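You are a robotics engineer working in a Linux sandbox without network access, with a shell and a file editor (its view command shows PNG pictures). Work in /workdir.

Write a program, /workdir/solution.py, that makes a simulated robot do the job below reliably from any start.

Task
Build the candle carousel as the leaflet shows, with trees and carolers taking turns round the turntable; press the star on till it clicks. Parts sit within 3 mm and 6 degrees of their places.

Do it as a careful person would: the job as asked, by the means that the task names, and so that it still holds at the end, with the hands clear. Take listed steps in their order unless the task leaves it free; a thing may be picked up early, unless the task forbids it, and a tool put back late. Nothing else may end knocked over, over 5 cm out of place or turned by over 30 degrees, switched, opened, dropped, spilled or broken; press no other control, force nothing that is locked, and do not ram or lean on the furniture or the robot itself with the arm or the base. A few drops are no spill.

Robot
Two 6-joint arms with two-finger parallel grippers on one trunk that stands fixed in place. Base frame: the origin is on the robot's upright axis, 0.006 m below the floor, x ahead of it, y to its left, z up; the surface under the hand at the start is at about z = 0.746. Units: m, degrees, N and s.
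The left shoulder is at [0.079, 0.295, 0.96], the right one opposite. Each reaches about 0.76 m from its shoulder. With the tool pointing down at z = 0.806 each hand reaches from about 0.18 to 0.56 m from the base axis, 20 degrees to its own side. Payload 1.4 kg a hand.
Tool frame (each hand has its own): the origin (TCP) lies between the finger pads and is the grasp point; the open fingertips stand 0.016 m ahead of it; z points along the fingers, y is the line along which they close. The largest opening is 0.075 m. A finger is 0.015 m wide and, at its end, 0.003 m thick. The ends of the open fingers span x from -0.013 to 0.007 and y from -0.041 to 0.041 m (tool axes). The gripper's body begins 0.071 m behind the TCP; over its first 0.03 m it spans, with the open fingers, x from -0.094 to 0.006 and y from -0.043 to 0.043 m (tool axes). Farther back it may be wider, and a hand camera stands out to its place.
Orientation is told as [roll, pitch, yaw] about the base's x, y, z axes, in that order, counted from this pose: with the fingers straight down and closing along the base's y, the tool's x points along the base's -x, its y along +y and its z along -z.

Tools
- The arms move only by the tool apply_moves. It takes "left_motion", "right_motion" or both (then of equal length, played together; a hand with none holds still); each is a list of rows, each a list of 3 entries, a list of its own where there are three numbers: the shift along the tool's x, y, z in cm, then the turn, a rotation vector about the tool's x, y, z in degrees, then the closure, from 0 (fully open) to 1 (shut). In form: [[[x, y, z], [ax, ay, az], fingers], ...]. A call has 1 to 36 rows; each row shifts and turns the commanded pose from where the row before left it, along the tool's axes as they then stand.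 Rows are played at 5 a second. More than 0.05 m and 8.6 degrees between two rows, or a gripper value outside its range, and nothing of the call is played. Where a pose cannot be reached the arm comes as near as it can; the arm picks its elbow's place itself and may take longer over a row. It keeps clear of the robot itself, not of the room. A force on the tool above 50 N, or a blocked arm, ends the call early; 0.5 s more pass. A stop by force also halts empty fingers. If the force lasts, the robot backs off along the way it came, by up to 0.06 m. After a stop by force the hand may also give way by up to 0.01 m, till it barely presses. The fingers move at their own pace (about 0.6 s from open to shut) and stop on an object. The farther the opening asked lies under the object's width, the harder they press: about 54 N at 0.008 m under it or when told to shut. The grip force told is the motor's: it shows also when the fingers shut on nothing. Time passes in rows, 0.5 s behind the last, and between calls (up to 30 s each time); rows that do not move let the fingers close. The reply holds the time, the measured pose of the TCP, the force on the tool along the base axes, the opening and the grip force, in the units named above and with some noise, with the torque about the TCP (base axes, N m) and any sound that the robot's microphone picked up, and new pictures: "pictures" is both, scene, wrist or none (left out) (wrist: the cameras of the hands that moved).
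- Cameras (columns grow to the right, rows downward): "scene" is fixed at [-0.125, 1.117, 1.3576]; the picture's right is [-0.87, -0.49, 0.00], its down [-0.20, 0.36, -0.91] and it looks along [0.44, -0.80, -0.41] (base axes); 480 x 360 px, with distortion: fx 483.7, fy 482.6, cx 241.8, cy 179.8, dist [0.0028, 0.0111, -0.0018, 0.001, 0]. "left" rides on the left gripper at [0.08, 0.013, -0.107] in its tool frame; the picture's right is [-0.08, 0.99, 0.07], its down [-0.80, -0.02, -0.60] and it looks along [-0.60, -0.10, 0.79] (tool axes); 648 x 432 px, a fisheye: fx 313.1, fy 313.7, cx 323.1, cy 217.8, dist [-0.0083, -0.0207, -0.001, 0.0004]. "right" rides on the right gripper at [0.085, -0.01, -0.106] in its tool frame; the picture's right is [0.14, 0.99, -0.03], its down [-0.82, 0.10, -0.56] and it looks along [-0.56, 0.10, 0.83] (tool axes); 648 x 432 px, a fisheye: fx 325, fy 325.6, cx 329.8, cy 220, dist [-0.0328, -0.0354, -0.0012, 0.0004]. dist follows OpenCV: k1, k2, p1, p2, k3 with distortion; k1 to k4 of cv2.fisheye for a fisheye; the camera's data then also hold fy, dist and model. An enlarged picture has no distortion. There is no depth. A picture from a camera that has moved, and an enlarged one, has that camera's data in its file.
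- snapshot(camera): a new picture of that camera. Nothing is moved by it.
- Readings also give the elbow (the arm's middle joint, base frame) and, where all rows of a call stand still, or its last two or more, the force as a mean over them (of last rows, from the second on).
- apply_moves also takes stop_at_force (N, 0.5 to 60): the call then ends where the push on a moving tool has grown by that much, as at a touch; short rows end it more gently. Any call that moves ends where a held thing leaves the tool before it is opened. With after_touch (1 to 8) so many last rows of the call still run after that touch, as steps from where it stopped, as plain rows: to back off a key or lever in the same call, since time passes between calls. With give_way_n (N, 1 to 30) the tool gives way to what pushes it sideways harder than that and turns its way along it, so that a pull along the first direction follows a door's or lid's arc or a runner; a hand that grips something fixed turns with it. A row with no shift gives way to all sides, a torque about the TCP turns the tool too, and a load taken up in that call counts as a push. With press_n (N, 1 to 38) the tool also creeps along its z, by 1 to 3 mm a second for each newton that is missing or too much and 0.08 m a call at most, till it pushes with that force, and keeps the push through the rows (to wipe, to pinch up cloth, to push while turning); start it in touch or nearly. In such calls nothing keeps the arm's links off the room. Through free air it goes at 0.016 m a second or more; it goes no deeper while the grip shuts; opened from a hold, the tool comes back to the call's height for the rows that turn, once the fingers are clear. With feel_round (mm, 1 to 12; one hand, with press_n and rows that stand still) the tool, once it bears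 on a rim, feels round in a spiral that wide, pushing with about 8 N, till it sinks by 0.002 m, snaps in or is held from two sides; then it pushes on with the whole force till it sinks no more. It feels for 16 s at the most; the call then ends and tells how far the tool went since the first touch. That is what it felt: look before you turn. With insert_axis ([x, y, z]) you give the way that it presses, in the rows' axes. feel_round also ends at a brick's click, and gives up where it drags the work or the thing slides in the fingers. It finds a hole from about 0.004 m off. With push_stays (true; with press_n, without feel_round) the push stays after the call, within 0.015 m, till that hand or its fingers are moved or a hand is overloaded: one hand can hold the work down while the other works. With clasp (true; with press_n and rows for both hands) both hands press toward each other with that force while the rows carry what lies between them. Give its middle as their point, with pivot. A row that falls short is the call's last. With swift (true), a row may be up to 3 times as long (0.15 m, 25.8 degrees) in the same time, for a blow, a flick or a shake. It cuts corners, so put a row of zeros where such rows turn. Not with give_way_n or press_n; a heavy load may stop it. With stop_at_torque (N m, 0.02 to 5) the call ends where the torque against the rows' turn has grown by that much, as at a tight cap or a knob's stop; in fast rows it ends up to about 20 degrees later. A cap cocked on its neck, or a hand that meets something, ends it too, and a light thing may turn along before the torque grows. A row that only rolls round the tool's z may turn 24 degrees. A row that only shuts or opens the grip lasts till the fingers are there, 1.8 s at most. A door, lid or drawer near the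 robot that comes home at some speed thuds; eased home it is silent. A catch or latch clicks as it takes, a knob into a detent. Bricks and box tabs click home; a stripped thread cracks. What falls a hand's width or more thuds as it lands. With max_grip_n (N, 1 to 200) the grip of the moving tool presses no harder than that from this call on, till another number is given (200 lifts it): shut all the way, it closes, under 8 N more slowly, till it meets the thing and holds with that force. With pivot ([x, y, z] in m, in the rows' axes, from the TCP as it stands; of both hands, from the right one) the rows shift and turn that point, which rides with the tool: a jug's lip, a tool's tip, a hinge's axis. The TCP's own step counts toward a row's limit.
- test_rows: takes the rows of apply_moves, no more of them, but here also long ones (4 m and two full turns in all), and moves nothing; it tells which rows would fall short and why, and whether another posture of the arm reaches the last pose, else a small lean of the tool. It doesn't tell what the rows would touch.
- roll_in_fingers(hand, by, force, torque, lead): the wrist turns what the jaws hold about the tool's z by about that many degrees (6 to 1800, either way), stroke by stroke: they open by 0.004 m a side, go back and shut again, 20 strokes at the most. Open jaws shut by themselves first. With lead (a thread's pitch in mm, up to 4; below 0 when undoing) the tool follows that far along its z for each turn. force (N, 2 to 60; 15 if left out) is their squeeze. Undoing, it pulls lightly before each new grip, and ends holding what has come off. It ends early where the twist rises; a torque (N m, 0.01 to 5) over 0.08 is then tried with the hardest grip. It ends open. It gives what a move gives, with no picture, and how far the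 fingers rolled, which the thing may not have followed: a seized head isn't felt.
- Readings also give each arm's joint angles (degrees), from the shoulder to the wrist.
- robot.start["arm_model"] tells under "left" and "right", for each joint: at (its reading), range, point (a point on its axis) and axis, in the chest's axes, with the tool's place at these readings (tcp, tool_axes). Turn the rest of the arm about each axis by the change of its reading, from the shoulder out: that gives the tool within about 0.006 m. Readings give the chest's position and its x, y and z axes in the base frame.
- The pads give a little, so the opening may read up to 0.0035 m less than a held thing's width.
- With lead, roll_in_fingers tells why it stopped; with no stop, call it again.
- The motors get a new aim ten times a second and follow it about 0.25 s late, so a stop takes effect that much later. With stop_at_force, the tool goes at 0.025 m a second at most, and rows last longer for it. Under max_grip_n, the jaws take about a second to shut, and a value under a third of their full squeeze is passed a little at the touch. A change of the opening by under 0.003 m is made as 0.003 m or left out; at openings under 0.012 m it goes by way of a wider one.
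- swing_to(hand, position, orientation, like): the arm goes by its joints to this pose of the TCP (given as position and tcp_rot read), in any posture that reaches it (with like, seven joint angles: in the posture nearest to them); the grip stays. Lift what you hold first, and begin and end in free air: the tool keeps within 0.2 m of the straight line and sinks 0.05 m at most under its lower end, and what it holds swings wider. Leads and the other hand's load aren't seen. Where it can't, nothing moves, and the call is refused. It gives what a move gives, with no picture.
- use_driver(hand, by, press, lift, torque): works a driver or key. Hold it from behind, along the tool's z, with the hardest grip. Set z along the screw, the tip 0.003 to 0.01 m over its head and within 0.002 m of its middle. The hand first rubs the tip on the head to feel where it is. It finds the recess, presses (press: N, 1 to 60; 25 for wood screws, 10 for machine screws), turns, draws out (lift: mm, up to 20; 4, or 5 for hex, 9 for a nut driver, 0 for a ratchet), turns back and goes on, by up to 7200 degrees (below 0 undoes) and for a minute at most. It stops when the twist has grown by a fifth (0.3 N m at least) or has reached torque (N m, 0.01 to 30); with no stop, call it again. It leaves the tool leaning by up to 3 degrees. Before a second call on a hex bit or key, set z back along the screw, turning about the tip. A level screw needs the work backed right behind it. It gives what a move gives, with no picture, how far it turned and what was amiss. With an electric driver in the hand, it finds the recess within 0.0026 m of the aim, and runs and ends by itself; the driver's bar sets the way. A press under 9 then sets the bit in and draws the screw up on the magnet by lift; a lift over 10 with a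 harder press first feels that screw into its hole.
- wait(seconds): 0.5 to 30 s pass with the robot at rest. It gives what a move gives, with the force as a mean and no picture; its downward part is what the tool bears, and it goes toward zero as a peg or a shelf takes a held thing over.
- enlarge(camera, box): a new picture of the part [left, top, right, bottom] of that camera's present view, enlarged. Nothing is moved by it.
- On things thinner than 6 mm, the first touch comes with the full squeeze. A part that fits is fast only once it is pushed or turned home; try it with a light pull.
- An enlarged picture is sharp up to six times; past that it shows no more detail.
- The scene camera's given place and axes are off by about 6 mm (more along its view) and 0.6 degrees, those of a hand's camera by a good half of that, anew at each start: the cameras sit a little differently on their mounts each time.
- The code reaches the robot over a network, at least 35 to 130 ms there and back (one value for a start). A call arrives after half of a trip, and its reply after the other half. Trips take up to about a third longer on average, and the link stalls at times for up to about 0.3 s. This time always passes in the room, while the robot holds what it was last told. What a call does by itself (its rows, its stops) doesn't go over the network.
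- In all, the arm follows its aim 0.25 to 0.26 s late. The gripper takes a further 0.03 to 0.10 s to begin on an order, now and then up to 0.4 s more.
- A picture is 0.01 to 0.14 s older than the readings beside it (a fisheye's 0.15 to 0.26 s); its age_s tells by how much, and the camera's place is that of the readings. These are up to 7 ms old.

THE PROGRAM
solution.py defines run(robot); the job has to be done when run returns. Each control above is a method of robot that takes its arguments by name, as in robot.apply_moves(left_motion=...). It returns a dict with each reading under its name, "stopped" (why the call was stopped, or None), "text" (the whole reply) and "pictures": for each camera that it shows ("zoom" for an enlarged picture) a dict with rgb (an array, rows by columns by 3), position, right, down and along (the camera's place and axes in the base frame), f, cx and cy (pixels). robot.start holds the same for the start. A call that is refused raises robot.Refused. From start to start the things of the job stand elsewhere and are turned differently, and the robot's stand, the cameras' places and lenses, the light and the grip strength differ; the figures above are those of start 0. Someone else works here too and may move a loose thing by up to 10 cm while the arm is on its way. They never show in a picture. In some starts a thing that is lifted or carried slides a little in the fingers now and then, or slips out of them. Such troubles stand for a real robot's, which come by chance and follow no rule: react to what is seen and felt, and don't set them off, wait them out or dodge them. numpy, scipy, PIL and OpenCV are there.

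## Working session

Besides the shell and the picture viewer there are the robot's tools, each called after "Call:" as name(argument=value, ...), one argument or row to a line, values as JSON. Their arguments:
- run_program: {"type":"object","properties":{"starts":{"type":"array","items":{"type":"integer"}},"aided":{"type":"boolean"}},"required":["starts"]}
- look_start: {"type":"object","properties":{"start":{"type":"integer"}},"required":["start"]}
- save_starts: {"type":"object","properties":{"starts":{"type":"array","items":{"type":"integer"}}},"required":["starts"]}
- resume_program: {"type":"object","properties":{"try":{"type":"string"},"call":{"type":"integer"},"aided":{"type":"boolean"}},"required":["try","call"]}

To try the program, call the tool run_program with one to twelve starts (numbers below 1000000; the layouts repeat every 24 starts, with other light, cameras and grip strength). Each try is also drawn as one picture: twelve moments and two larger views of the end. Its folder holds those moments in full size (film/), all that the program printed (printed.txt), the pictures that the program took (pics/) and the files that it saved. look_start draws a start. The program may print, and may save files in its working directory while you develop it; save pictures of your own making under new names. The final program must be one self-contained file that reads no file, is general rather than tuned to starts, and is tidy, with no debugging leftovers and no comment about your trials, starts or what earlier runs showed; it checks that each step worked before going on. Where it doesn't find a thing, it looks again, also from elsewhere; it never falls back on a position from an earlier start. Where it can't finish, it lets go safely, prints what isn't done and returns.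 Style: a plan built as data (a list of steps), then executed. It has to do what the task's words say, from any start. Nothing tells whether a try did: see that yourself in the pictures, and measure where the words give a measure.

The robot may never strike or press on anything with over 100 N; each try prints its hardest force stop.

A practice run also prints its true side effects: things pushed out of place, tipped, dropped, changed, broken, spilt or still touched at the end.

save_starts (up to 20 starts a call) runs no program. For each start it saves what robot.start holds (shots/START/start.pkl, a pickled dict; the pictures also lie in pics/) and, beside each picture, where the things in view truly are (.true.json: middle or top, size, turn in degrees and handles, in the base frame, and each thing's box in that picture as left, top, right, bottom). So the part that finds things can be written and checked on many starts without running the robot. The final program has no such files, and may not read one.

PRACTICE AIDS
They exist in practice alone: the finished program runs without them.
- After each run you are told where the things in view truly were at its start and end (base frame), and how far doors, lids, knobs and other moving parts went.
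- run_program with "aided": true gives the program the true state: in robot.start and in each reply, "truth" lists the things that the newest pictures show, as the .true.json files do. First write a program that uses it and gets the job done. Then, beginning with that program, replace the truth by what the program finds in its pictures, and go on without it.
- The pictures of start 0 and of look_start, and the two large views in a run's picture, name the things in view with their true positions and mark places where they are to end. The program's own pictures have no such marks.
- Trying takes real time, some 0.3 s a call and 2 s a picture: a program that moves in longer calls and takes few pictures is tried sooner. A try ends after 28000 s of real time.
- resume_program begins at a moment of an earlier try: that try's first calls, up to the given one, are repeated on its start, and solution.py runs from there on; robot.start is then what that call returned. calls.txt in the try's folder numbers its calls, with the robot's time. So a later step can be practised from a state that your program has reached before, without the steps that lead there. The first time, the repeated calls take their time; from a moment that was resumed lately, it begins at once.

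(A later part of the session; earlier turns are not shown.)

```bash
cd /workdir && cat src/e_pictures.py
```

```text
# ---------------------------------------------------------------- pictures and model fitting

DIRECTIONS = 12
TABLE_HUE = np.array([0.04, 0.47])


def camera_pose(data):
    axes = np.array([data["right"], data["down"], data["along"]], float).T
    return pose(data["position"], Rotation.from_matrix(axes).as_matrix())


class Picture:
    """A camera's picture, with the frame of the camera that took it."""

    def __init__(self, data, camera, screens=()):
        self.rgb = np.asarray(data["rgb"])
        self.camera = camera
        self.size = np.array(self.rgb.shape[1::-1])
        self.focal = np.array([data["f"], data.get("fy", data["f"])])
        self.centre = np.array([data["cx"], data["cy"]])
        self.lens = np.asarray(data["dist"]) if data.get("model") == "fisheye" else None
        self.screens = list(screens)
        self.cache = {}

    def _bent(self, angle):
        return angle * np.polyval(np.r_[self.lens[::-1], 1], angle ** 2)

    def pixels(self, points):
        local = place(inverse(self.camera.world), points)
        if self.lens is None:
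            return self.centre + self.focal * local[..., :2] / np.maximum(local[..., 2:], 1e-4)
        angle = np.minimum(np.arctan2(norm(local[..., :2]), local[..., 2]), 1.35)
        return self.centre + self.focal * unit(local[..., :2]) * self._bent(angle)[..., None]

    def rays(self, pixels):
        flat = (np.asarray(pixels, float) - self.centre) / self.focal
        angle = np.arctan(norm(flat)) if self.lens is None else norm(flat)
        for _ in range(0 if self.lens is None else 8):
            angle = np.minimum(angle + norm(flat) - self._bent(angle), 1.5)
        local = np.concatenate([unit(flat) * np.sin(angle)[..., None], np.cos(angle)[..., None]], -1)
        return local @ self.camera.world[:3, :3].T

    def on_level(self, pixels, height):
        rays, eye = self.rays(pixels), self.camera.position
        return eye + rays * (height - eye[2]) / np.minimum(rays[..., 2:], -0.05)

    def covers(self, points, margin=3):
        pixels = self.pixels(points)
        ahead = unit(points - self.camera.position) @ self.camera.world[:3, 2] > np.cos(56 * DEG)
        return ahead & ((pixels > margin) & (pixels < self.size - 1 - margin)).all(-1)

    def shows(self, points, bodies):
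        seen = self.covers(points)
        for body in list(bodies) + self.screens:
            if seen.any():
                seen[seen] = ~body.hides(points[seen], self.camera.position)
        return seen

    def grain(self, point):
        """The length that one pixel covers at a point."""
        way = point - self.camera.position
        return (norm(way) if self.lens is not None else abs(way @ self.camera.world[:3, 2])) / self.focal[0]

    def level_for(self, length, point):
        """The coarsest level of the pyramid whose pixels cover no more than a length."""
        return int(np.clip(np.log2(length / self.grain(point)), 0, 3))

    def colours(self):
        """For each named colour, how much of it each pixel has; "free" marks those that no screen covers."""
        if "colours" not in self.cache:
            pixels = np.stack(grid(np.arange(4, self.size[1], 8), np.arange(4, self.size[0], 8))[::-1], 1)
            free = self.shows(self.camera.position + 0.45 * self.rays(pixels), [])
            free = free.reshape(self.size[::-1] // 8).astype(np.float32)
            ground = free * (np.abs(self.on_level(pixels, 0.74)[:, :2] - (0.43, 0)) < (0.25, 0.5)).all(1).reshape(free.shape)
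            red, green, blue = cv2.split(np.log(cv2.GaussianBlur(self.rgb.astype(np.float32), (0, 0), 1.0) + 6))
            hues, table = np.stack([red - green, green - blue], -1), TABLE_HUE
            for _ in range(5):
                weights = ground * np.exp(-(norm(hues[4::8, 4::8] - table) / 0.08) ** 2) + 1e-9
                table = np.average(hues[4::8, 4::8], (0, 1), np.stack([weights] * 2, -1))
            warmth, yellow = np.moveaxis(hues - table, -1, 0)
            weights = ground + 0.02 * free + 1e-6
            around = np.divide(*(cv2.GaussianBlur(weights * each, (0, 0), 6) for each in (blue[4::8, 4::8], 1)))
            light = blue - cv2.resize(around, tuple(self.size))
            golden = (yellow - 0.5 * np.abs(warmth - 0.35)).clip(0) * ramp(warmth, 0.05, 0.2)
            narrow, wide = (np.ones((int(share * self.focal[0]),) * 2, np.uint8) for share in (0.1, 0.17))
            backing = cv2.dilate(cv2.erode(cv2.GaussianBlur(golden, (0, 0), 3), narrow), wide)
            self.cache["colours"] = {
                "green": ramp(warmth, -0.04, -0.28), "red": ramp(warmth, 0.42, 0.75),
                "wood": ramp(warmth, 0.05, 0.2) * ramp(warmth, 0.75, 0.55), "warm": ramp(warmth, 0.1, 0.2),
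                "yellow": ramp(golden, 0, 0.75) * ramp(golden - backing, 0.03, 0.2),
                "white": ramp(light - yellow, 0, 0.8) * ramp(warmth, 0.5, 0.3),
                "dark": ramp(light + yellow, 0.1, -0.7) * ramp(warmth, -0.15, 0) * ramp(warmth, 0.75, 0.55),
                "unscreened": cv2.resize(cv2.erode(free, None), tuple(self.size))}
            self.blank([])
        return self.cache["colours"]

    def blank(self, bodies):
        """Leave the colours of just these bodies out of later searches."""
        free = self.colours()["free"] = self.colours()["unscreened"].copy()
        for body in bodies:
            for corners in (place(body.world, solid.corners * body.scale) for solid in body.solids):
                if self.covers(corners).any():
                    cv2.fillConvexPoly(free, cv2.convexHull(np.rint(self.pixels(corners)).astype(np.int32)), 0)

    def sample(self, colour, points):
        """How much of a colour the points show, and whether they are in sight.

        The colour "spokes" stands for edges that run toward the middle of the points.
        """
        pixels = self.pixels(points)
        columns, rows = np.moveaxis(np.clip(np.rint(pixels), 0, self.size - 1).astype(int), -1, 0)
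        seen = self.colours()["free"][rows, columns] * (columns % (self.size[0] - 1) > 0) * (rows % (self.size[1] - 1) > 0)
        if colour == "spokes":
            across = (pixels - pixels.sum(-2, keepdims=True) / max(pixels.shape[-2], 1))[..., ::-1] * [1, -1]
            return 3 * self.edge_score(pixels, across, 0) * seen, seen
        return self.colours()[colour][rows, columns] * seen, seen

    def slopes(self, level):
        """Colour gradients at a level of the pyramid, in units of the picture's noise."""
        if ("slopes", level) not in self.cache:
            image = self.rgb.astype(np.float32)
            for _ in range(level):
                image = cv2.pyrDown(image)
            image = np.log(cv2.GaussianBlur(image, (0, 0), 1.0 if level == 0 else 0.6) + 30)
            image = image @ np.array([[0.33, 1, 0.4], [0.33, -1, 0.4], [0.33, 0, -0.8]], np.float32)
            slopes = np.stack([cv2.Sobel(image, -1, 1, 0), cv2.Sobel(image, -1, 0, 1)]) / 8
            noise = 1.48 * np.median(np.abs(slopes[:, ::3, ::3]), axis=(0, 1, 2))
            self.cache["slopes", level] = slopes / np.clip(noise, 0.002, 0.008).astype(np.float32)
        return self.cache["slopes", level]

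    def edge_maps(self, level):
        """For each direction of an edge's normal, how well each pixel lies on such an edge."""
        if ("maps", level) not in self.cache:
            gx, gy = self.slopes(level)
            a, b = (cv2.GaussianBlur(m.sum(-1), (0, 0), 0.6) for m in (gx * gx - gy * gy, 2 * gx * gy))
            size, angle = np.hypot(a, b) ** 0.5, np.arctan2(b, a) / 2
            columns, rows = np.meshgrid(*(np.arange(n, dtype=np.float32) for n in size.shape[::-1]))
            beside = [cv2.remap(size, columns + s * np.cos(angle), rows + s * np.sin(angle), cv2.INTER_LINEAR)
                      for s in (-1, 1, -3, 3)]
            crest = np.maximum(size - np.minimum(beside[2], beside[3]) - 1, 0) * (size >= np.maximum(*beside[:2]))
            crest = crest ** 2 / (crest ** 2 + 9)
            maps = [crest * np.maximum(np.cos(2 * (angle - np.pi * k / DIRECTIONS)), 0) ** 3 for k in range(DIRECTIONS)]
            self.cache["maps", level] = np.array([cv2.GaussianBlur(m, (0, 0), 1.0) * 2.5 for m in maps])
        return self.cache["maps", level]

    def edge_score(self, pixels, normals, level):
        """How well points with these normals lie on edges, from 0 to about 1 each."""
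        maps = self.edge_maps(level)
        bins = np.rint(np.arctan2(normals[..., 1], normals[..., 0]) / np.pi * DIRECTIONS).astype(int) % DIRECTIONS
        at = np.clip(np.rint(pixels / 2 ** level).astype(int), 0, np.array(maps.shape[:0:-1]) - 1)
        return maps[bins, at[..., 1], at[..., 0]]

    def edges_near(self, pixels, normals, reach):
        """Offsets (pixels) and weights of the strongest edges along each normal."""
        level = int(np.clip(np.log2(reach / 6), 0, 3))
        half = int(np.ceil(reach / 2 ** level)) + 1
        tangents = normals[:, ::-1] * [-1, 1]
        spots = (pixels[:, None, None] / 2 ** level + np.arange(-half, half + 1)[:, None, None] * normals[:, None, None]
                 + np.array([-2.0, 0, 2.0])[:, None] * tangents[:, None, None])
        spots = spots.reshape(len(pixels), -1, 2).astype(np.float32)
        gx, gy = (cv2.remap(s, spots, None, cv2.INTER_LINEAR).reshape(len(pixels), -1, 3, 3).mean(2)
                  for s in self.slopes(level))
        across = norm(gx * normals[:, :1, None] + gy * normals[:, 1:, None])
        skew = norm(gx * tangents[:, :1, None] + gy * tangents[:, 1:, None])[:, 1:-1]
        before, here, after = across[:, :-2], across[:, 1:-1], across[:, 2:]
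        size = np.maximum(here - 1.5 * skew - 1, 0) * ((here > before) & (here >= after))
        offsets = np.arange(1 - half, half) + 0.5 * (after - before) / np.maximum(2 * here - before - after, 1e-6)
        best = np.argsort(-size, axis=1)[:, :3]
        size = np.take_along_axis(size, best, 1)
        return np.take_along_axis(offsets, best, 1) * 2 ** level * (size > 0), size / (size + 3)


class Trace:
    """The edges of a body that a picture should show."""

    def __init__(self, picture, body, others=(), spacing=6):
        self.picture, self.body = picture, body
        step = max(spacing * picture.grain(body.position), 0.6 * MM)
        points, directions, outward = body.outline(picture.camera.position, step)
        seen = picture.shows(points + SKIN * outward, [body] + [b for b in others if b is not body])
        self.local = place(inverse(body.world), points[seen])
        self.directions = directions[seen] @ body.world[:3, :3]
        self.update()

    def update(self):
        self.points = place(self.body.world, self.local)
        self.pixels = self.picture.pixels(self.points)
        ahead = self.picture.pixels(place(self.body.world, self.local + 1e-5 * self.directions))
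        self.normals = unit(ahead - self.pixels)[:, ::-1] * [1, -1]

    def match(self, reach):
        """Note the edges within reach (m) of each point, and how a shift of the point moves it over them."""
        self.pull = np.stack([((self.picture.pixels(self.points + 1e-5 * axis) - self.pixels) * self.normals).sum(1)
                              for axis in np.eye(3)], 1) / 1e-5
        self.reach = max(reach * np.median(norm(self.pull)), 2.5)
        self.offsets, self.weights = self.picture.edges_near(self.pixels, self.normals, self.reach)

    def support(self, slack=0.35 * MM):
        """For each point, how clearly an edge lies on it."""
        if not len(self.points):
            return np.zeros(0)
        self.update()
        self.match(2 * slack)
        return (np.minimum(2 * self.weights, 1) * (np.abs(self.offsets) < self.reach / 2.2)).max(1)


def rarity(normals):
    """Weights that give edges of a rare direction more say."""
    weights = 1 / (0.25 + ((normals @ normals.T) ** 8).mean(1))
    return weights / weights.sum()


def leeway(frame, shift, angle, pivot=None, axes=None):
    """One-sigma twists of a frame, as columns: shifts along and turns about axes through pivot."""
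    axes = np.eye(3) if axes is None else axes
    arm = np.zeros(3) if pivot is None else frame.position - pivot
    twists = [np.r_[size * axis, 0, 0, 0] for size, axis in zip(np.broadcast_to(shift, 3), axes.T) if size]
    twists += [size * np.r_[np.cross(axis, arm), axis] for size, axis in zip(np.broadcast_to(angle, 3), axes.T) if size]
    return np.array(twists).T


class Fit:
    """Moves the loose frames, within their leeway, till the bodies' edges lie on those of the pictures."""

    def __init__(self, pictures, bodies, loose, others=()):
        self.pictures, self.bodies, self.loose = pictures, bodies, loose
        self.others = list(dict.fromkeys(list(bodies) + list(others)))
        ends = np.cumsum([0] + [twists.shape[1] for twists in loose.values()])
        self.columns = {frame: slice(a, b) for frame, a, b in zip(loose, ends, ends[1:])}
        self.moved, self.outset = np.zeros(ends[-1]), {frame: frame.local for frame in loose}
        self.stiffness = np.eye(ends[-1])
        self.traces, self.score = [], 0.0

    def trace(self, reach):
        traces = [Trace(picture, body, self.others) for picture in self.pictures for body in self.bodies]
        self.traces = [trace for trace in traces if len(trace.points) > 3]
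        for trace in self.traces:
            trace.match(reach)
        return bool(self.traces)

    def motion(self, points, frame, against):
        """How points riding on frame move against another frame, for each free parameter."""
        result = np.zeros((len(points), 3, len(self.moved)))
        for sign, chain in ((1, frame.chain()), (-1, against.chain())):
            for link in (link for link in chain if link in self.loose):
                twists = self.loose[link]
                swing = np.cross(twists[3:].T[None], (points - link.position)[:, None])
                result[:, :, self.columns[link]] += sign * (twists[:3] + swing.transpose(0, 2, 1))
        return result

    def apply(self, step):
        for frame in sorted(self.loose, key=lambda frame: -len(frame.chain())):
            frame.world = nudged(frame.world, self.loose[frame] @ step[self.columns[frame]])
        self.moved += step

    def seek(self, picture, bodies, reach):
        """Slide the bodies together over a picture, by up to reach (m), to where they fit best."""
        traces = [Trace(picture, body, self.others) for body in bodies]
        points, pixels, normals = (np.concatenate([getattr(t, name) for t in traces])
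                                   for name in ("points", "pixels", "normals"))
        if len(points) < 10:
            return self
        middle, thin = points.mean(0), slice(None, None, 1 + len(points) // 400)
        span = reach / picture.grain(middle)
        level = picture.level_for(min(reach / 6, 0.9 * MM), middle)
        steps = np.arange(-np.ceil(span / 2 ** level), np.ceil(span / 2 ** level) + 1) * 2 ** level
        shifts = np.stack(np.meshgrid(steps, steps), -1).reshape(-1, 2)
        scores = picture.edge_score(pixels[thin] + shifts[:, None], normals[thin], level) @ rarity(normals[thin])
        best = shifts[np.argmax(scores * (1 - 0.15 * (norm(shifts) / span) ** 2))]
        self.score = scores.max()
        slope = (picture.pixels(middle + 1e-5 * np.eye(3)) - picture.pixels(middle)).T / 1e-5
        effect = slope @ self.motion(middle[None], bodies[0], picture.camera)[0]
        gain = np.linalg.solve(self.stiffness, effect.T)
        self.apply(gain @ np.linalg.solve(effect @ gain + 0.25 * np.eye(2), best))
        self.stiffness += effect.T @ effect / 4 ** level
        return self

    def try_spins(self, body):
        """Turn a resting body about its own axis to where it fits best."""
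        trials, count = [], 18 if body.kind.period else 1
        poses = body.world @ spun(np.arange(count) / count * body.kind.period)
        lowest = place(poses, body.corners)[..., 2].min(1)
        for body.world in poses[lowest > lowest.max() - 2.5 * MM]:
            traces = [Trace(picture, body) for picture in self.pictures]
            scores = [t.picture.edge_score(t.pixels, t.normals, t.picture.level_for(MM, body.position)) for t in traces]
            trials.append((np.concatenate(scores + [np.zeros(5)]).mean(), body.world))
        body.world = max(trials, key=lambda trial: trial[0])[1]
        return self

    def settle(self, *reaches):
        """Refine with edges looked for within each of these distances (m) in turn."""
        for reach in reaches:
            if not self.trace(reach):
                break
            effect = np.concatenate([np.einsum("ni,nik->nk", t.pull, self.motion(t.points, t.body, t.picture.camera))
                                     for t in self.traces])
            offsets, weights = (np.concatenate([getattr(t, name) for t in self.traces]) for name in ("offsets", "weights"))
            spans = np.concatenate([np.full(len(t.points), t.reach) for t in self.traces])
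            step = np.zeros(len(self.moved))
            for share in (0.5, 0.4, 0.33, 0.27, 0.22, 0.2):
                width = np.maximum(share * spans, 0.6)
                belief = weights * np.exp(-0.5 * ((offsets - (effect @ step)[:, None]) / width[:, None]) ** 2)
                total = belief.sum(1) + 1e-9
                weighted = effect.T * total / (total + 0.15) / (2 * width) ** 2
                self.stiffness = weighted @ effect + np.eye(len(step))
                step = np.linalg.solve(self.stiffness, weighted @ ((belief * offsets).sum(1) / total) - self.moved)
            self.apply(step)
        return self

    def undo(self):
        for frame, local in self.outset.items():
            frame.local = local

    def support(self, *bodies):
        """The share of the bodies' visible edges that the pictures bear out."""
        return np.concatenate([np.zeros(5)] + [t.support() for t in self.traces if t.body in bodies]).mean()

    def misses(self, body):
        """Whether the pictures should show a body well, but show neither its edges nor its colours."""
        clear = [t.picture for t in self.traces if t.body is body and share_in_sight(t.picture, body, self.others) > 0.7]
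        return bool(clear) and (self.support(body) < body.kind.contrast
                                and paint_score(clear, body.kind.marks, body.world[None], body.scale)[0] < 0.15)
```

```bash
cd /workdir && cat src/f_arms.py src/g_finding.py
```

```text
# ---------------------------------------------------------------- the arms

WIDEST = 0.075
FINGER = np.array([[16, -5.3, 0, 3], [-8.2, -26.8, 0.6, 6.7], [-55, -66, 3.6, 25.7], [-66, -96, 3.6, 28]])
HAND_BALLS = np.array([(x, y, -80, 17) for x in (-4, -24, -44, -64, -84) for y in (-33, -11, 11, 33)]
                      + [(-44, 0, z, 36) for z in (-105, -135, -165, -195)]
                      + [(x, 0, -115, 13) for x in (0, 15, 30, 45, 60)]) * MM
LINK_BALLS = {0: [(0, 0, -60, 50), (10, 0, 0, 55)],
              1: [(0, 0, 55, 45), (0, 0, 110, 42), (0, 0, 160, 42), (0, 0, 210, 45), (0, 0, 264, 55)],
              2: [(x, 0, 60, 45) for x in (45, 95, 145, 195, 245)],
              3: [(40, 0, -20, 40), (68, 0, -74, 48)]}
PALM = box((-98, 10), (-70, 70), (-100, -60))
SHELF = Body(None, [box((-80, 160), (-432, 432), (798, 862))])
STIFFNESS = np.array([80, 80, 80, 10, 10, 10])
FRICTION = np.array([0.15, 0.32, 0.22, 0.18, 0.21, 0.15]) * DEG
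BACKLASH = np.array([0.14, 0, 0, 0, 0.07, 0.1]) * DEG
TOUCH = 3.0
USUAL_ERRORS = np.array([0, 0, 0, 0, 0, 0, 0.8, 0.15]) * DEG
ERROR_SPREAD = np.array([0.5, 0.6, 0.8, 2.2, 2, 1.5, 0.4, 0.15]) * DEG


@lru_cache(64)
def finger_solids(opening_mm):
    """The fingers' three pieces each; the rows of FINGER are z, rear x, inner y and outer y."""
    return [Block([(x, side * (opening_mm / 2 + y), z) for z, rear, *faces in rows for x in (rear, 6.5) for y in faces])
            for rows in zip(FINGER, FINGER[1:]) for side in (-1, 1)]


@lru_cache(64)
def finger_balls(opening_mm):
    balls = []
    for z in (13.5, 8, 2, -5, -13, -22, -33, -46, -62):
        rear, inner, outer = (np.interp(-z, -FINGER[:, 0], column) for column in FINGER.T[1:])
        radius = (outer - inner) / 2 + 0.8
        for x in np.linspace(rear + 0.7 * radius, 6.5 - 0.7 * radius, int((6.5 - rear) / (radius + 5)) + 1):
            balls += [(x, side * (opening_mm + inner + outer) / 2, z, radius) for side in (-1, 1)]
    return np.array(balls) * MM


def gripper(tool, opening):
    return Body(None, finger_solids(round(opening / MM, 1)) + [PALM], parent=tool)


class Arm:
    """One arm: its readings, its commands, and where its tool truly is.

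    Joint angles are true ones unless they are called the motors'.
    """

    def __init__(self, robot, hand):
        self.robot, self.hand = robot, hand
        self.errors, self.drift = USUAL_ERRORS.copy(), np.zeros(6)
        self.held, self.grasp, self.heard = None, pose(), ""
        self.play_taken, self.strain = np.zeros((2, 6))
        self.motors = self.motors_in(robot.start)
        self.read(robot.start)
        self.aim, self.asked_opening = self.motors, self.opening
        self.camera_data = robot.start["pictures"][hand]
        self.mount = inverse(tool_pose(hand, self.motors)) @ camera_pose(self.camera_data)

    def slack(self, motors):
        """What the true joint angles have over the motors': offsets and the wrist's droop."""
        result = np.zeros_like(motors) + self.errors[:6] + self.drift
        result[..., 3] -= self.errors[6] * np.sin(motors[..., 1:4].sum(-1))
        result[..., 4] -= self.errors[7] * np.tanh(motors[..., 4] / 0.15)
        return result

    def motors_in(self, reply):
        axes = Rotation.from_euler("xyz", reply[f"{self.hand}_tcp_rot"], degrees=True).as_matrix() @ FINGERS_DOWN
        return joints_for(self.hand, pose(reply[f"{self.hand}_position"], axes))[0]

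    def note_motors(self, motors):
        self.play_taken = np.clip(self.play_taken + motors - self.motors, -BACKLASH, BACKLASH)
        self.motors = motors

    def read(self, reply):
        self.note_motors(self.motors_in(reply))
        self.opening = reply[f"{self.hand}_opening"]
        self.force = np.array(reply[f"{self.hand}_contact_force"])
        self.refresh()

    def refresh(self):
        self.joints = self.motors + self.slack(self.motors) - self.play_taken
        self.tool = Frame(tool_pose(self.hand, self.joints))
        if self.held:
            self.held.parent = self.tool

    def trust_tool(self):
        """Take the tool's frame, as a fit has left it, to be true."""
        joints = joints_for(self.hand, self.tool.world)[0]
        self.drift, self.joints = self.drift + joints - self.joints, joints

    def solve(self, tools):
        """Joint angles for tool poses, and the room (rad) that is left to the end of the arm's range."""
        joints, stretch = joints_for(self.hand, tools)
        motors = joints - self.slack(joints)
        room = np.minimum(motors - JOINT_RANGE[:, 0], JOINT_RANGE[:, 1] - motors).min(-1)
        return joints, np.minimum(room, stretch)

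    def hand_balls(self, opening):
        camera = np.r_[place(self.mount, [0, 0, -0.012]), 0.026]
        return np.r_[finger_balls(round(opening / MM)), HAND_BALLS, [camera]]

    def balls(self, joints, opening, links=(2, 3), load=None):
        """Centres and radii of balls round the hand, these links, and points of a load in the tool's frame."""
        frames = forward(self.hand, joints)
        sets = [(6, self.hand_balls(opening))] + [(k, np.array(LINK_BALLS[k]) * MM) for k in links]
        if load is not None:
            sets.append((6, np.c_[load, np.full(len(load), 2 * MM)]))
        centres = np.concatenate([place(frames[..., k, :, :], balls[:, :3]) for k, balls in sets], -2)
        return centres, np.concatenate([balls[:, 3] for _, balls in sets])

    def own_gap(self, joints):
        """How far the fingertips and the camera stay from the arm's own foot and upper arm."""
        frames = forward(self.hand, joints)
        tips = place(frames[..., 6, :, :], [self.mount[:3, 3], (0, 0.03, 0), (0, -0.03, 0)])
        gaps = []
        for k in (0, 1):
            balls = np.array(LINK_BALLS[k]) * MM
            centres = place(frames[..., k, :, :], balls[:, :3])
            gaps.append((norm(tips[..., None, :] - centres[..., None, :, :]) - balls[:, 3]).min((-1, -2)))
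        return np.minimum(*gaps) - 0.03

    def bulk(self, joints=None, opening=None):
        joints = self.joints if joints is None else joints
        return Body(None, [Balls(*self.balls(joints, opening or self.opening, LINK_BALLS))])

    def load(self):
        return None if self.held is None else place(self.held.local, self.held.skeleton())

    def sweep(self, goals):
        """Bodies that stand for the room that the arm needs at these postures and on its way to the first."""
        way = np.linspace(self.joints, goals[0], 4)
        raised = self.solve(shifted(tool_pose(self.hand, way), 0.09 * UP))[0]
        return [self.bulk(joints, WIDEST) for joints in np.r_[goals[1:], way, raised]]

    def rests(self):
        """Postures to wait in, each farther out to the side than the one before."""
        side = np.sign(SHOULDER[self.hand][1])
        first = self.solve(hand_pose((0.34, side * 0.3, 1.01), -side * 35 * DEG, 20 * DEG))[0]
        return first + np.outer((0, 25 * DEG, 50 * DEG), (side, 0, 0, 0, 0, 0))

    def outlook(self, tool):
        """A stand-in for the picture that the camera takes with the open hand at this frame."""
        return Picture(self.camera_data, Frame(self.mount, tool), [gripper(tool, WIDEST), SHELF])

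    def picture(self, points=None):
        """A picture from the hand's camera; with points, an enlarged one that just takes them in."""
        whole = self.outlook(self.tool)
        if points is None:
            data = self.robot.snapshot(camera=self.hand)["pictures"][self.hand]
        else:
            pixels = np.clip(whole.pixels(points), 0, whole.size)
            side = int(np.clip(np.ptp(pixels, axis=0).max() + 30, 108, 360))
            corner = np.clip((pixels.max(0) + pixels.min(0) - side) / 2, 0, whole.size - 1 - side).astype(int)
            window = [*corner.tolist(), *(corner + side).tolist()]
            data = self.robot.enlarge(camera=self.hand, box=window)["pictures"]["zoom"]
        return Picture(data, whole.camera, [gripper(self.tool, self.opening), SHELF])

    def send(self, aims, openings):
        """Play one call's rows. Rows count from the last aim, so what is taken for that is corrected afterwards."""
        tools = tool_pose(self.hand, np.r_[[self.aim], aims])
        rows = [[(100 * step[:3, 3]).tolist(), (turn_of(step[:3, :3]) / DEG).tolist(), float(ramp(opening, WIDEST, 0))]
                for step, opening in zip(inverse(tools[:-1]) @ tools[1:], openings)]
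        reply = self.robot.apply_moves(**{f"{self.hand}_motion": rows})
        for aim in aims - self.strain:
            self.note_motors(np.clip(self.motors, aim - FRICTION, aim + FRICTION))
        expected, force = tool_pose(self.hand, self.motors), self.force
        self.read(reply)
        self.heard += str(reply.get("heard") or "")
        if reply["stopped"]:
            self.aim, self.strain = self.motors, np.zeros(6)
            raise Trouble(f"the {self.hand} arm was {reply['stopped']}")
        surprise = twist_between(expected, tool_pose(self.hand, self.motors)) * (norm([force, self.force]).max() < TOUCH)
        gains = np.maximum(np.repeat([0.25, 0.12], 3), ramp(norm(surprise[:3]), 5 * MM, 12 * MM))
        self.aim = joints_for(self.hand, nudged(tools[-1], gains * surprise))[0]

    def play(self, targets, last_opening=None):
        """Take the motors to these angles, a row each, with aims that make up for friction and backlash."""
        aims, lead = [self.aim], 0
        for target, before in zip(targets, [self.motors - self.play_taken, *targets]):
            lead = np.clip(lead + (target - before) / (0.12 * DEG), -1, 1)
            aim = target + self.strain + lead * (FRICTION + BACKLASH) + (1 - np.abs(lead)) * self.play_taken
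            aims += list(np.linspace(aims[-1], aim, 2 + int(self.lengths([aims[-1], aim])[0] / 0.048))[1:])
        openings = [self.asked_opening] * len(aims)
        if last_opening is not None:
            self.asked_opening = openings[-1] = last_opening
        for first in range(1, len(aims), 36):
            self.send(np.array(aims[first:first + 36]), openings[first:first + 36])

    def lengths(self, path):
        """The length of each step of a path of joint angles, with turns counted as lengths too."""
        tools = tool_pose(self.hand, path)
        steps = inverse(tools[:-1]) @ tools[1:]
        return np.maximum(norm(steps[:, :3, 3]), 0.34 * norm(turn_of(steps[:, :3, :3])))

    def follow(self, legs, speeds):
        """Go along legs of joint angles, each begun and ended gently."""
        targets = [self.motors - self.play_taken]
        for leg, speed in zip(legs, speeds):
            corners = np.r_[targets[-1:], self.motors_for(np.atleast_2d(leg))]
            fine = np.concatenate([np.linspace(a, b, 12) for a, b in zip(corners, corners[1:])])
            rows = np.r_[0, np.cumsum(self.lengths(fine) / (speed / 5) + 1e-9)]
            shares = np.r_[0.45, np.ones(int(np.ceil(max(rows[-1] - 0.9, 0)))), 0.45]
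            marks = np.cumsum(shares) * rows[-1] / shares.sum()
            targets += list(np.stack([np.interp(marks, rows, column) for column in fine.T], 1))
        self.play(targets[1:] + targets[-1:])

    def motors_for(self, joints):
        return joints - self.slack(joints - self.slack(joints))

    def glide(self, goal, speed=0.06):
        """Take the tool along a straight line to a pose."""
        twist = twist_between(self.tool.world, goal)
        tools = np.array([nudged(self.tool.world, share * twist) for share in np.linspace(0.125, 1, 8)])
        self.follow([self.solve(tools)[0]], [speed])

    def miss(self, goal, points):
        """How far points of the tool are from where they would be at the goal; heights count less."""
        return norm((place(goal, points) - place(self.tool.world, points)) * [1, 1, 0.4]).max()

    def home_in(self, goal, points=(0, 0, 0), tolerance=MM, tries=4):
        """Aim anew till these points of the tool are where they would be at the goal."""
        for _ in range(tries):
            if self.miss(goal, points) > tolerance:
                self.play([self.motors_for(self.solve(goal)[0])] * 2)

    def bear(self, force, point):
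        """From the next move on, wind the joints' springs up so that they exert a force at a point."""
        self.strain = jacobian(self.hand, self.joints, point)[:3].T @ force / STIFFNESS

    def set_fingers(self, opening, push=0.0):
        """Move the fingers while the hand pushes on what it touches with just this force, downward."""
        self.bear(-push * UP, self.tool.position)
        self.play([self.motors - self.play_taken] * 3, opening)
        self.strain = np.zeros(6)


# ---------------------------------------------------------------- finding things

FAINTLY_SEEN = 0.36
CLEARLY_SEEN, BARELY_SEEN = 0.75, 0.3


def paint_score(pictures, marks, poses, scale):
    """How well the pictures show a part's colours at each of these poses."""
    result = np.zeros(len(poses))
    for mark in marks:
        for sign, spots in ((1, mark.inside * MM * scale), (-1, mark.outside * MM * scale)):
            amount, seen = 0, 0.15 * max(len(spots), 1)
            for picture in pictures:
                side = unit(np.cross(poses[:, :3, 2], picture.camera.position - poses[:, :3, 3]))
                steps = np.stack([np.cross(side, poses[:, :3, 2]), side], 1)
                values, weights = picture.sample(mark.colour, place(poses, spots[:, :3]) + spots[:, 3:] @ steps)
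                amount, seen = amount + values.sum(1), seen + weights.sum(1)
            result += sign * amount / seen
    return result / len(marks)


def spot_base(picture, base):
    """Put the base where a picture of a roughly known camera shows it; gives the share of its edges seen."""
    x, y, z = grid(np.arange(0.25, 0.75, 0.008), np.arange(-0.35, 0.35, 0.008), base.position[2:])
    spots = np.c_[x, y, z]
    best = (0.99 * FAINTLY_SEEN, base.world)
    for k in peaks(spots, paint_score([picture], BASE.marks, pose(spots), base.scale), 0.06, 3):
        trials = []
        for yaw in np.arange(0, 90, 9) * DEG:
            base.world = pose(spots[k]) @ spun(yaw)
            fit = Fit([picture], [base], {base: leeway(base, (0.02, 0.02, 0), 0)}).seek(picture, [base], 20 * MM)
            trials.append((fit.score, base.world))
        for _, base.world in sorted(trials, key=lambda trial: -trial[0])[:3]:
            fit = Fit([picture], [base], {base: leeway(base, 12 * MM, 3 * DEG)})
            fit.settle(8 * MM, 6 * MM, 4 * MM, 3 * MM, 2 * MM, 2 * MM)
            best = max(best, (fit.support(base), base.world), key=lambda trial: trial[0])
        if best[0] > 0.55:
            break
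    base.world = best[1]
    return best[0]


@lru_cache(None)
def resting_poses(kind, lean):
    """The poses of a part that rests on a level top at this lean, with the middle of its first mark over the origin."""
    spins = np.arange(0, kind.period, 90 * DEG if kind is STAR else 7.5 * DEG) if kind in (STAR, CROSS) else [0]
    yaw, spin = grid(np.arange(0, 360 if lean else 1, 15) * DEG, spins)
    poses = spun(yaw) @ pitched(lean) @ spun(spin)
    key = place(poses, kind.marks[0].inside[:, :3]).mean(1) * MM
    lowest = place(poses, Body(kind, kind.solids).corners)[..., 2].min(1)
    return shifted(poses, -np.c_[key[:, :2], lowest]), key[0, 2] - lowest[0]


def likely_poses(pictures, kind, lean, spots, scale, count):
    """A few poses for each of the places whose colours are most like those of a part."""
    rests, height = resting_poses(kind, lean)
    front, best = kind.marks[0].inside[0, 3] * MM * np.cos(lean), []
    for colour in [kind.marks[0].colour] + ["yellow"] * bool(lean and kind is PILLAR):
        amount, seen = np.sum([p.sample(colour, spots + height * scale * UP
                                        + front * unit((p.camera.position - spots) * [1, 1, 0])) for p in pictures], 0)
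        share = amount / (seen + 0.6)
        best += list(np.argsort(-share)[:min(15000 // len(rests), (share > 0.15).sum())])
    poses = (pose(spots[best])[:, None] @ rests).reshape(-1, 4, 4)
    scores = paint_score(pictures, kind.marks, poses, scale)
    middles, found = place(poses, kind.solids[0].middle[None])[:, 0], []
    for k in peaks(middles, np.where(scores > 0.15, scores, -np.inf), 0.025 if lean else 0.014, count):
        near = np.flatnonzero((norm(middles - middles[k]) < 0.025) & (scores > scores[k] - 0.2))
        apart = 0.3 if kind is TURNTABLE else 0.7
        found += list(poses[near[peaks(poses[near, :3, 2], scores[near], apart, 4)] if lean else [k]])
    return found


def share_in_sight(picture, body, others=()):
    corners = place(body.world, body.corners[::1 + len(body.corners) // 40] * body.scale)
    return picture.shows(corners, [other for other in others if other is not body]).mean()


class Sighting:
    """A resting part fitted to pictures whose cameras may each be a little off. Its merit is about 1 if it is real."""

    def __init__(self, pictures, body, others=(), reach=7 * MM):
        pictures = [p for p in pictures if p.grain(body.position) < 1.9 * MM and share_in_sight(p, body, others) > 0.3]
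        upright = lean_of(body.world) < 8 * DEG and body.kind is not TURNTABLE
        angles = np.array([1, 1, 10 * (len(body.solids) > 1)] if upright else [5, 5, 10]) * DEG
        loose = {body: leeway(body, (8 * MM, 8 * MM, 3 * MM), angles, body.middle)}
        loose.update({picture.camera: leeway(picture.camera, 0.2 * reach, reach / 1.5) for picture in pictures})
        mounts = [picture.camera.local for picture in pictures]
        fit = Fit(pictures, [body], loose, others)
        for picture in pictures:
            fit.seek(picture, [body], reach)
        fit.settle(0.55 * reach, 0.4 * reach).try_spins(body).settle(3 * MM, 2 * MM, 1.5 * MM)
        colour = paint_score(pictures, body.kind.marks, body.world[None], body.scale)[0]
        counts = [len(trace.points) for trace in fit.traces]
        edges = [trace.picture.edge_score(trace.pixels, trace.normals, 0) @ rarity(trace.normals) for trace in fit.traces]
        self.merit = np.dot(edges, counts) / (sum(counts) + 8) / body.kind.contrast * np.sqrt(ramp(colour, 0, 0.7))
        if body.kind in (SPINDLE, CANDLE) and not upright:
            self.merit *= 0.8
        self.body, self.mounts = body, {picture: picture.camera.local for picture in pictures}
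        for picture, mount in zip(pictures, mounts):
            picture.camera.local = mount

    def is_beyond_doubt(self):
        return self.merit > CLEARLY_SEEN + 0.25 / len(self.mounts) + 0.2 * lies(self.body.world)

    def adopt(self):
        for picture, mount in self.mounts.items():
            picture.camera.local = mount
        return self.body


def find_rack(pictures, spots, scale):
    poses = (pose(spots[::11])[:, None] @ spun(np.arange(-36, 37, 4) * DEG)).reshape(-1, 4, 4)
    scores = paint_score(pictures, RACK.marks, poses, scale)
    guesses = poses[peaks(place(poses, [(0.1, 0.1, 0), (-0.1, -0.1, 0)]).reshape(-1, 6), scores, 0.02, 5)]
    best = max((Sighting(pictures, Body(RACK, RACK.solids, scale, guess), reach=16 * MM) for guess in guesses),
               key=lambda each: each.merit)
    return [best.adopt()] if best.merit > 1.5 * BARELY_SEEN else []


def overlap(body, other):
    """Whether two bodies reach well into each other."""
    small, large = sorted((body, other), key=lambda each: np.ptp(each.corners, axis=0).max())
    core = small.middle + np.outer((-10 * MM, 0, 10 * MM), small.world[:3, 2])
    return large.distance(core, np.ones(3)).min() < 3 * MM


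def standing(kind):
    """Like lying and propped, this gives leans of a part, each with a height over the level top."""
    return [(0.0, 0.0)]


def lying(kind):
    return [(kind.fallen, 0.0)] * bool(kind.fallen)


def propped(kind):
    return itertools.product(np.unique(np.abs(kind.fallen + np.radians([-11, 0, 11]))), np.array([0, 12, 25]) * MM)


def find_parts(pictures, wanted, known, hints, spots, scale, phantoms=(), effort=0):
    """Look for the wanted kinds of parts over these spots; gives their sightings.

    hints are the parts as they were last known, and phantoms those that a close look did not bear out.
    """
    def consider(body, others, credit=1.0):
        tried.append(Sighting(pictures, body, known + others))
        tried[-1].merit *= credit * 0.7 ** sum(overlap(body, other) for other in phantoms if other.kind is body.kind)

    def is_open(sighting):
        return sighting.body.kind in wanted and not any(overlap(sighting.body, part) for part in parts)

    def take(least):
        for sighting in sorted(tried, key=lambda each: -each.merit):
            if sighting.merit > least and is_open(sighting):
                wanted.remove(sighting.body.kind)
                parts.append(sighting.adopt())
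                found.append(sighting)
        for picture in pictures:
            picture.blank([part for part in parts if not (hints and part.kind in (BASE, TURNTABLE))])

    def search(groups, attitudes):
        for kind in dict.fromkeys(wanted):
            for group, attitude in itertools.product(groups, attitudes):
                count = wanted.count(kind) + (2 + effort) * (group is pictures)
                guesses = np.reshape([guess for lean, rise in attitude(kind) for guess
                                      in likely_poses(group, kind, lean, spots + rise * UP, scale, count)], (-1, 4, 4))
                ends, scores = place(guesses, [0 * UP, 0.04 * UP]), paint_score(group, kind.marks, guesses, scale)
                for guess in guesses[peaks(ends.reshape(-1, 6), scores, 0.019, 4 * count)]:
                    consider(Body(kind, kind.solids, scale, guess), parts)
            take(CLEARLY_SEEN)

    def turn_round(kind):
        """Try other ways of lying at the place of the best sighting so far."""
        rest = [each for each in tried if each.body.kind is kind and is_open(each)]
        for best in sorted(rest, key=lambda each: each.merit)[-1:]:
            for frame in resting_poses(kind, kind.fallen)[0][::4 if kind is STAR else 2]:
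                body = Body(kind, kind.solids, scale, shifted(frame, np.median(spots, 0)))
                body.world = shifted(body.world, (best.body.middle - body.middle) * [1, 1, 0])
                consider(body, parts)

    wanted, parts, tried, found = list(wanted), [body for body in known if body.kind is not RACK], [], []
    take(CLEARLY_SEEN)
    for hint in hints:
        consider(hint, hints, credit=1.35)
    take(CLEARLY_SEEN)
    search([pictures], [standing])
    search([pictures], [standing, lying] + [propped] * bool(effort))
    search([[picture] for picture in pictures[-6:]], [standing, lying])
    for missing in dict.fromkeys(kind for kind in wanted if kind.fallen):
        turn_round(missing)
    take(BARELY_SEEN)
    return found
```

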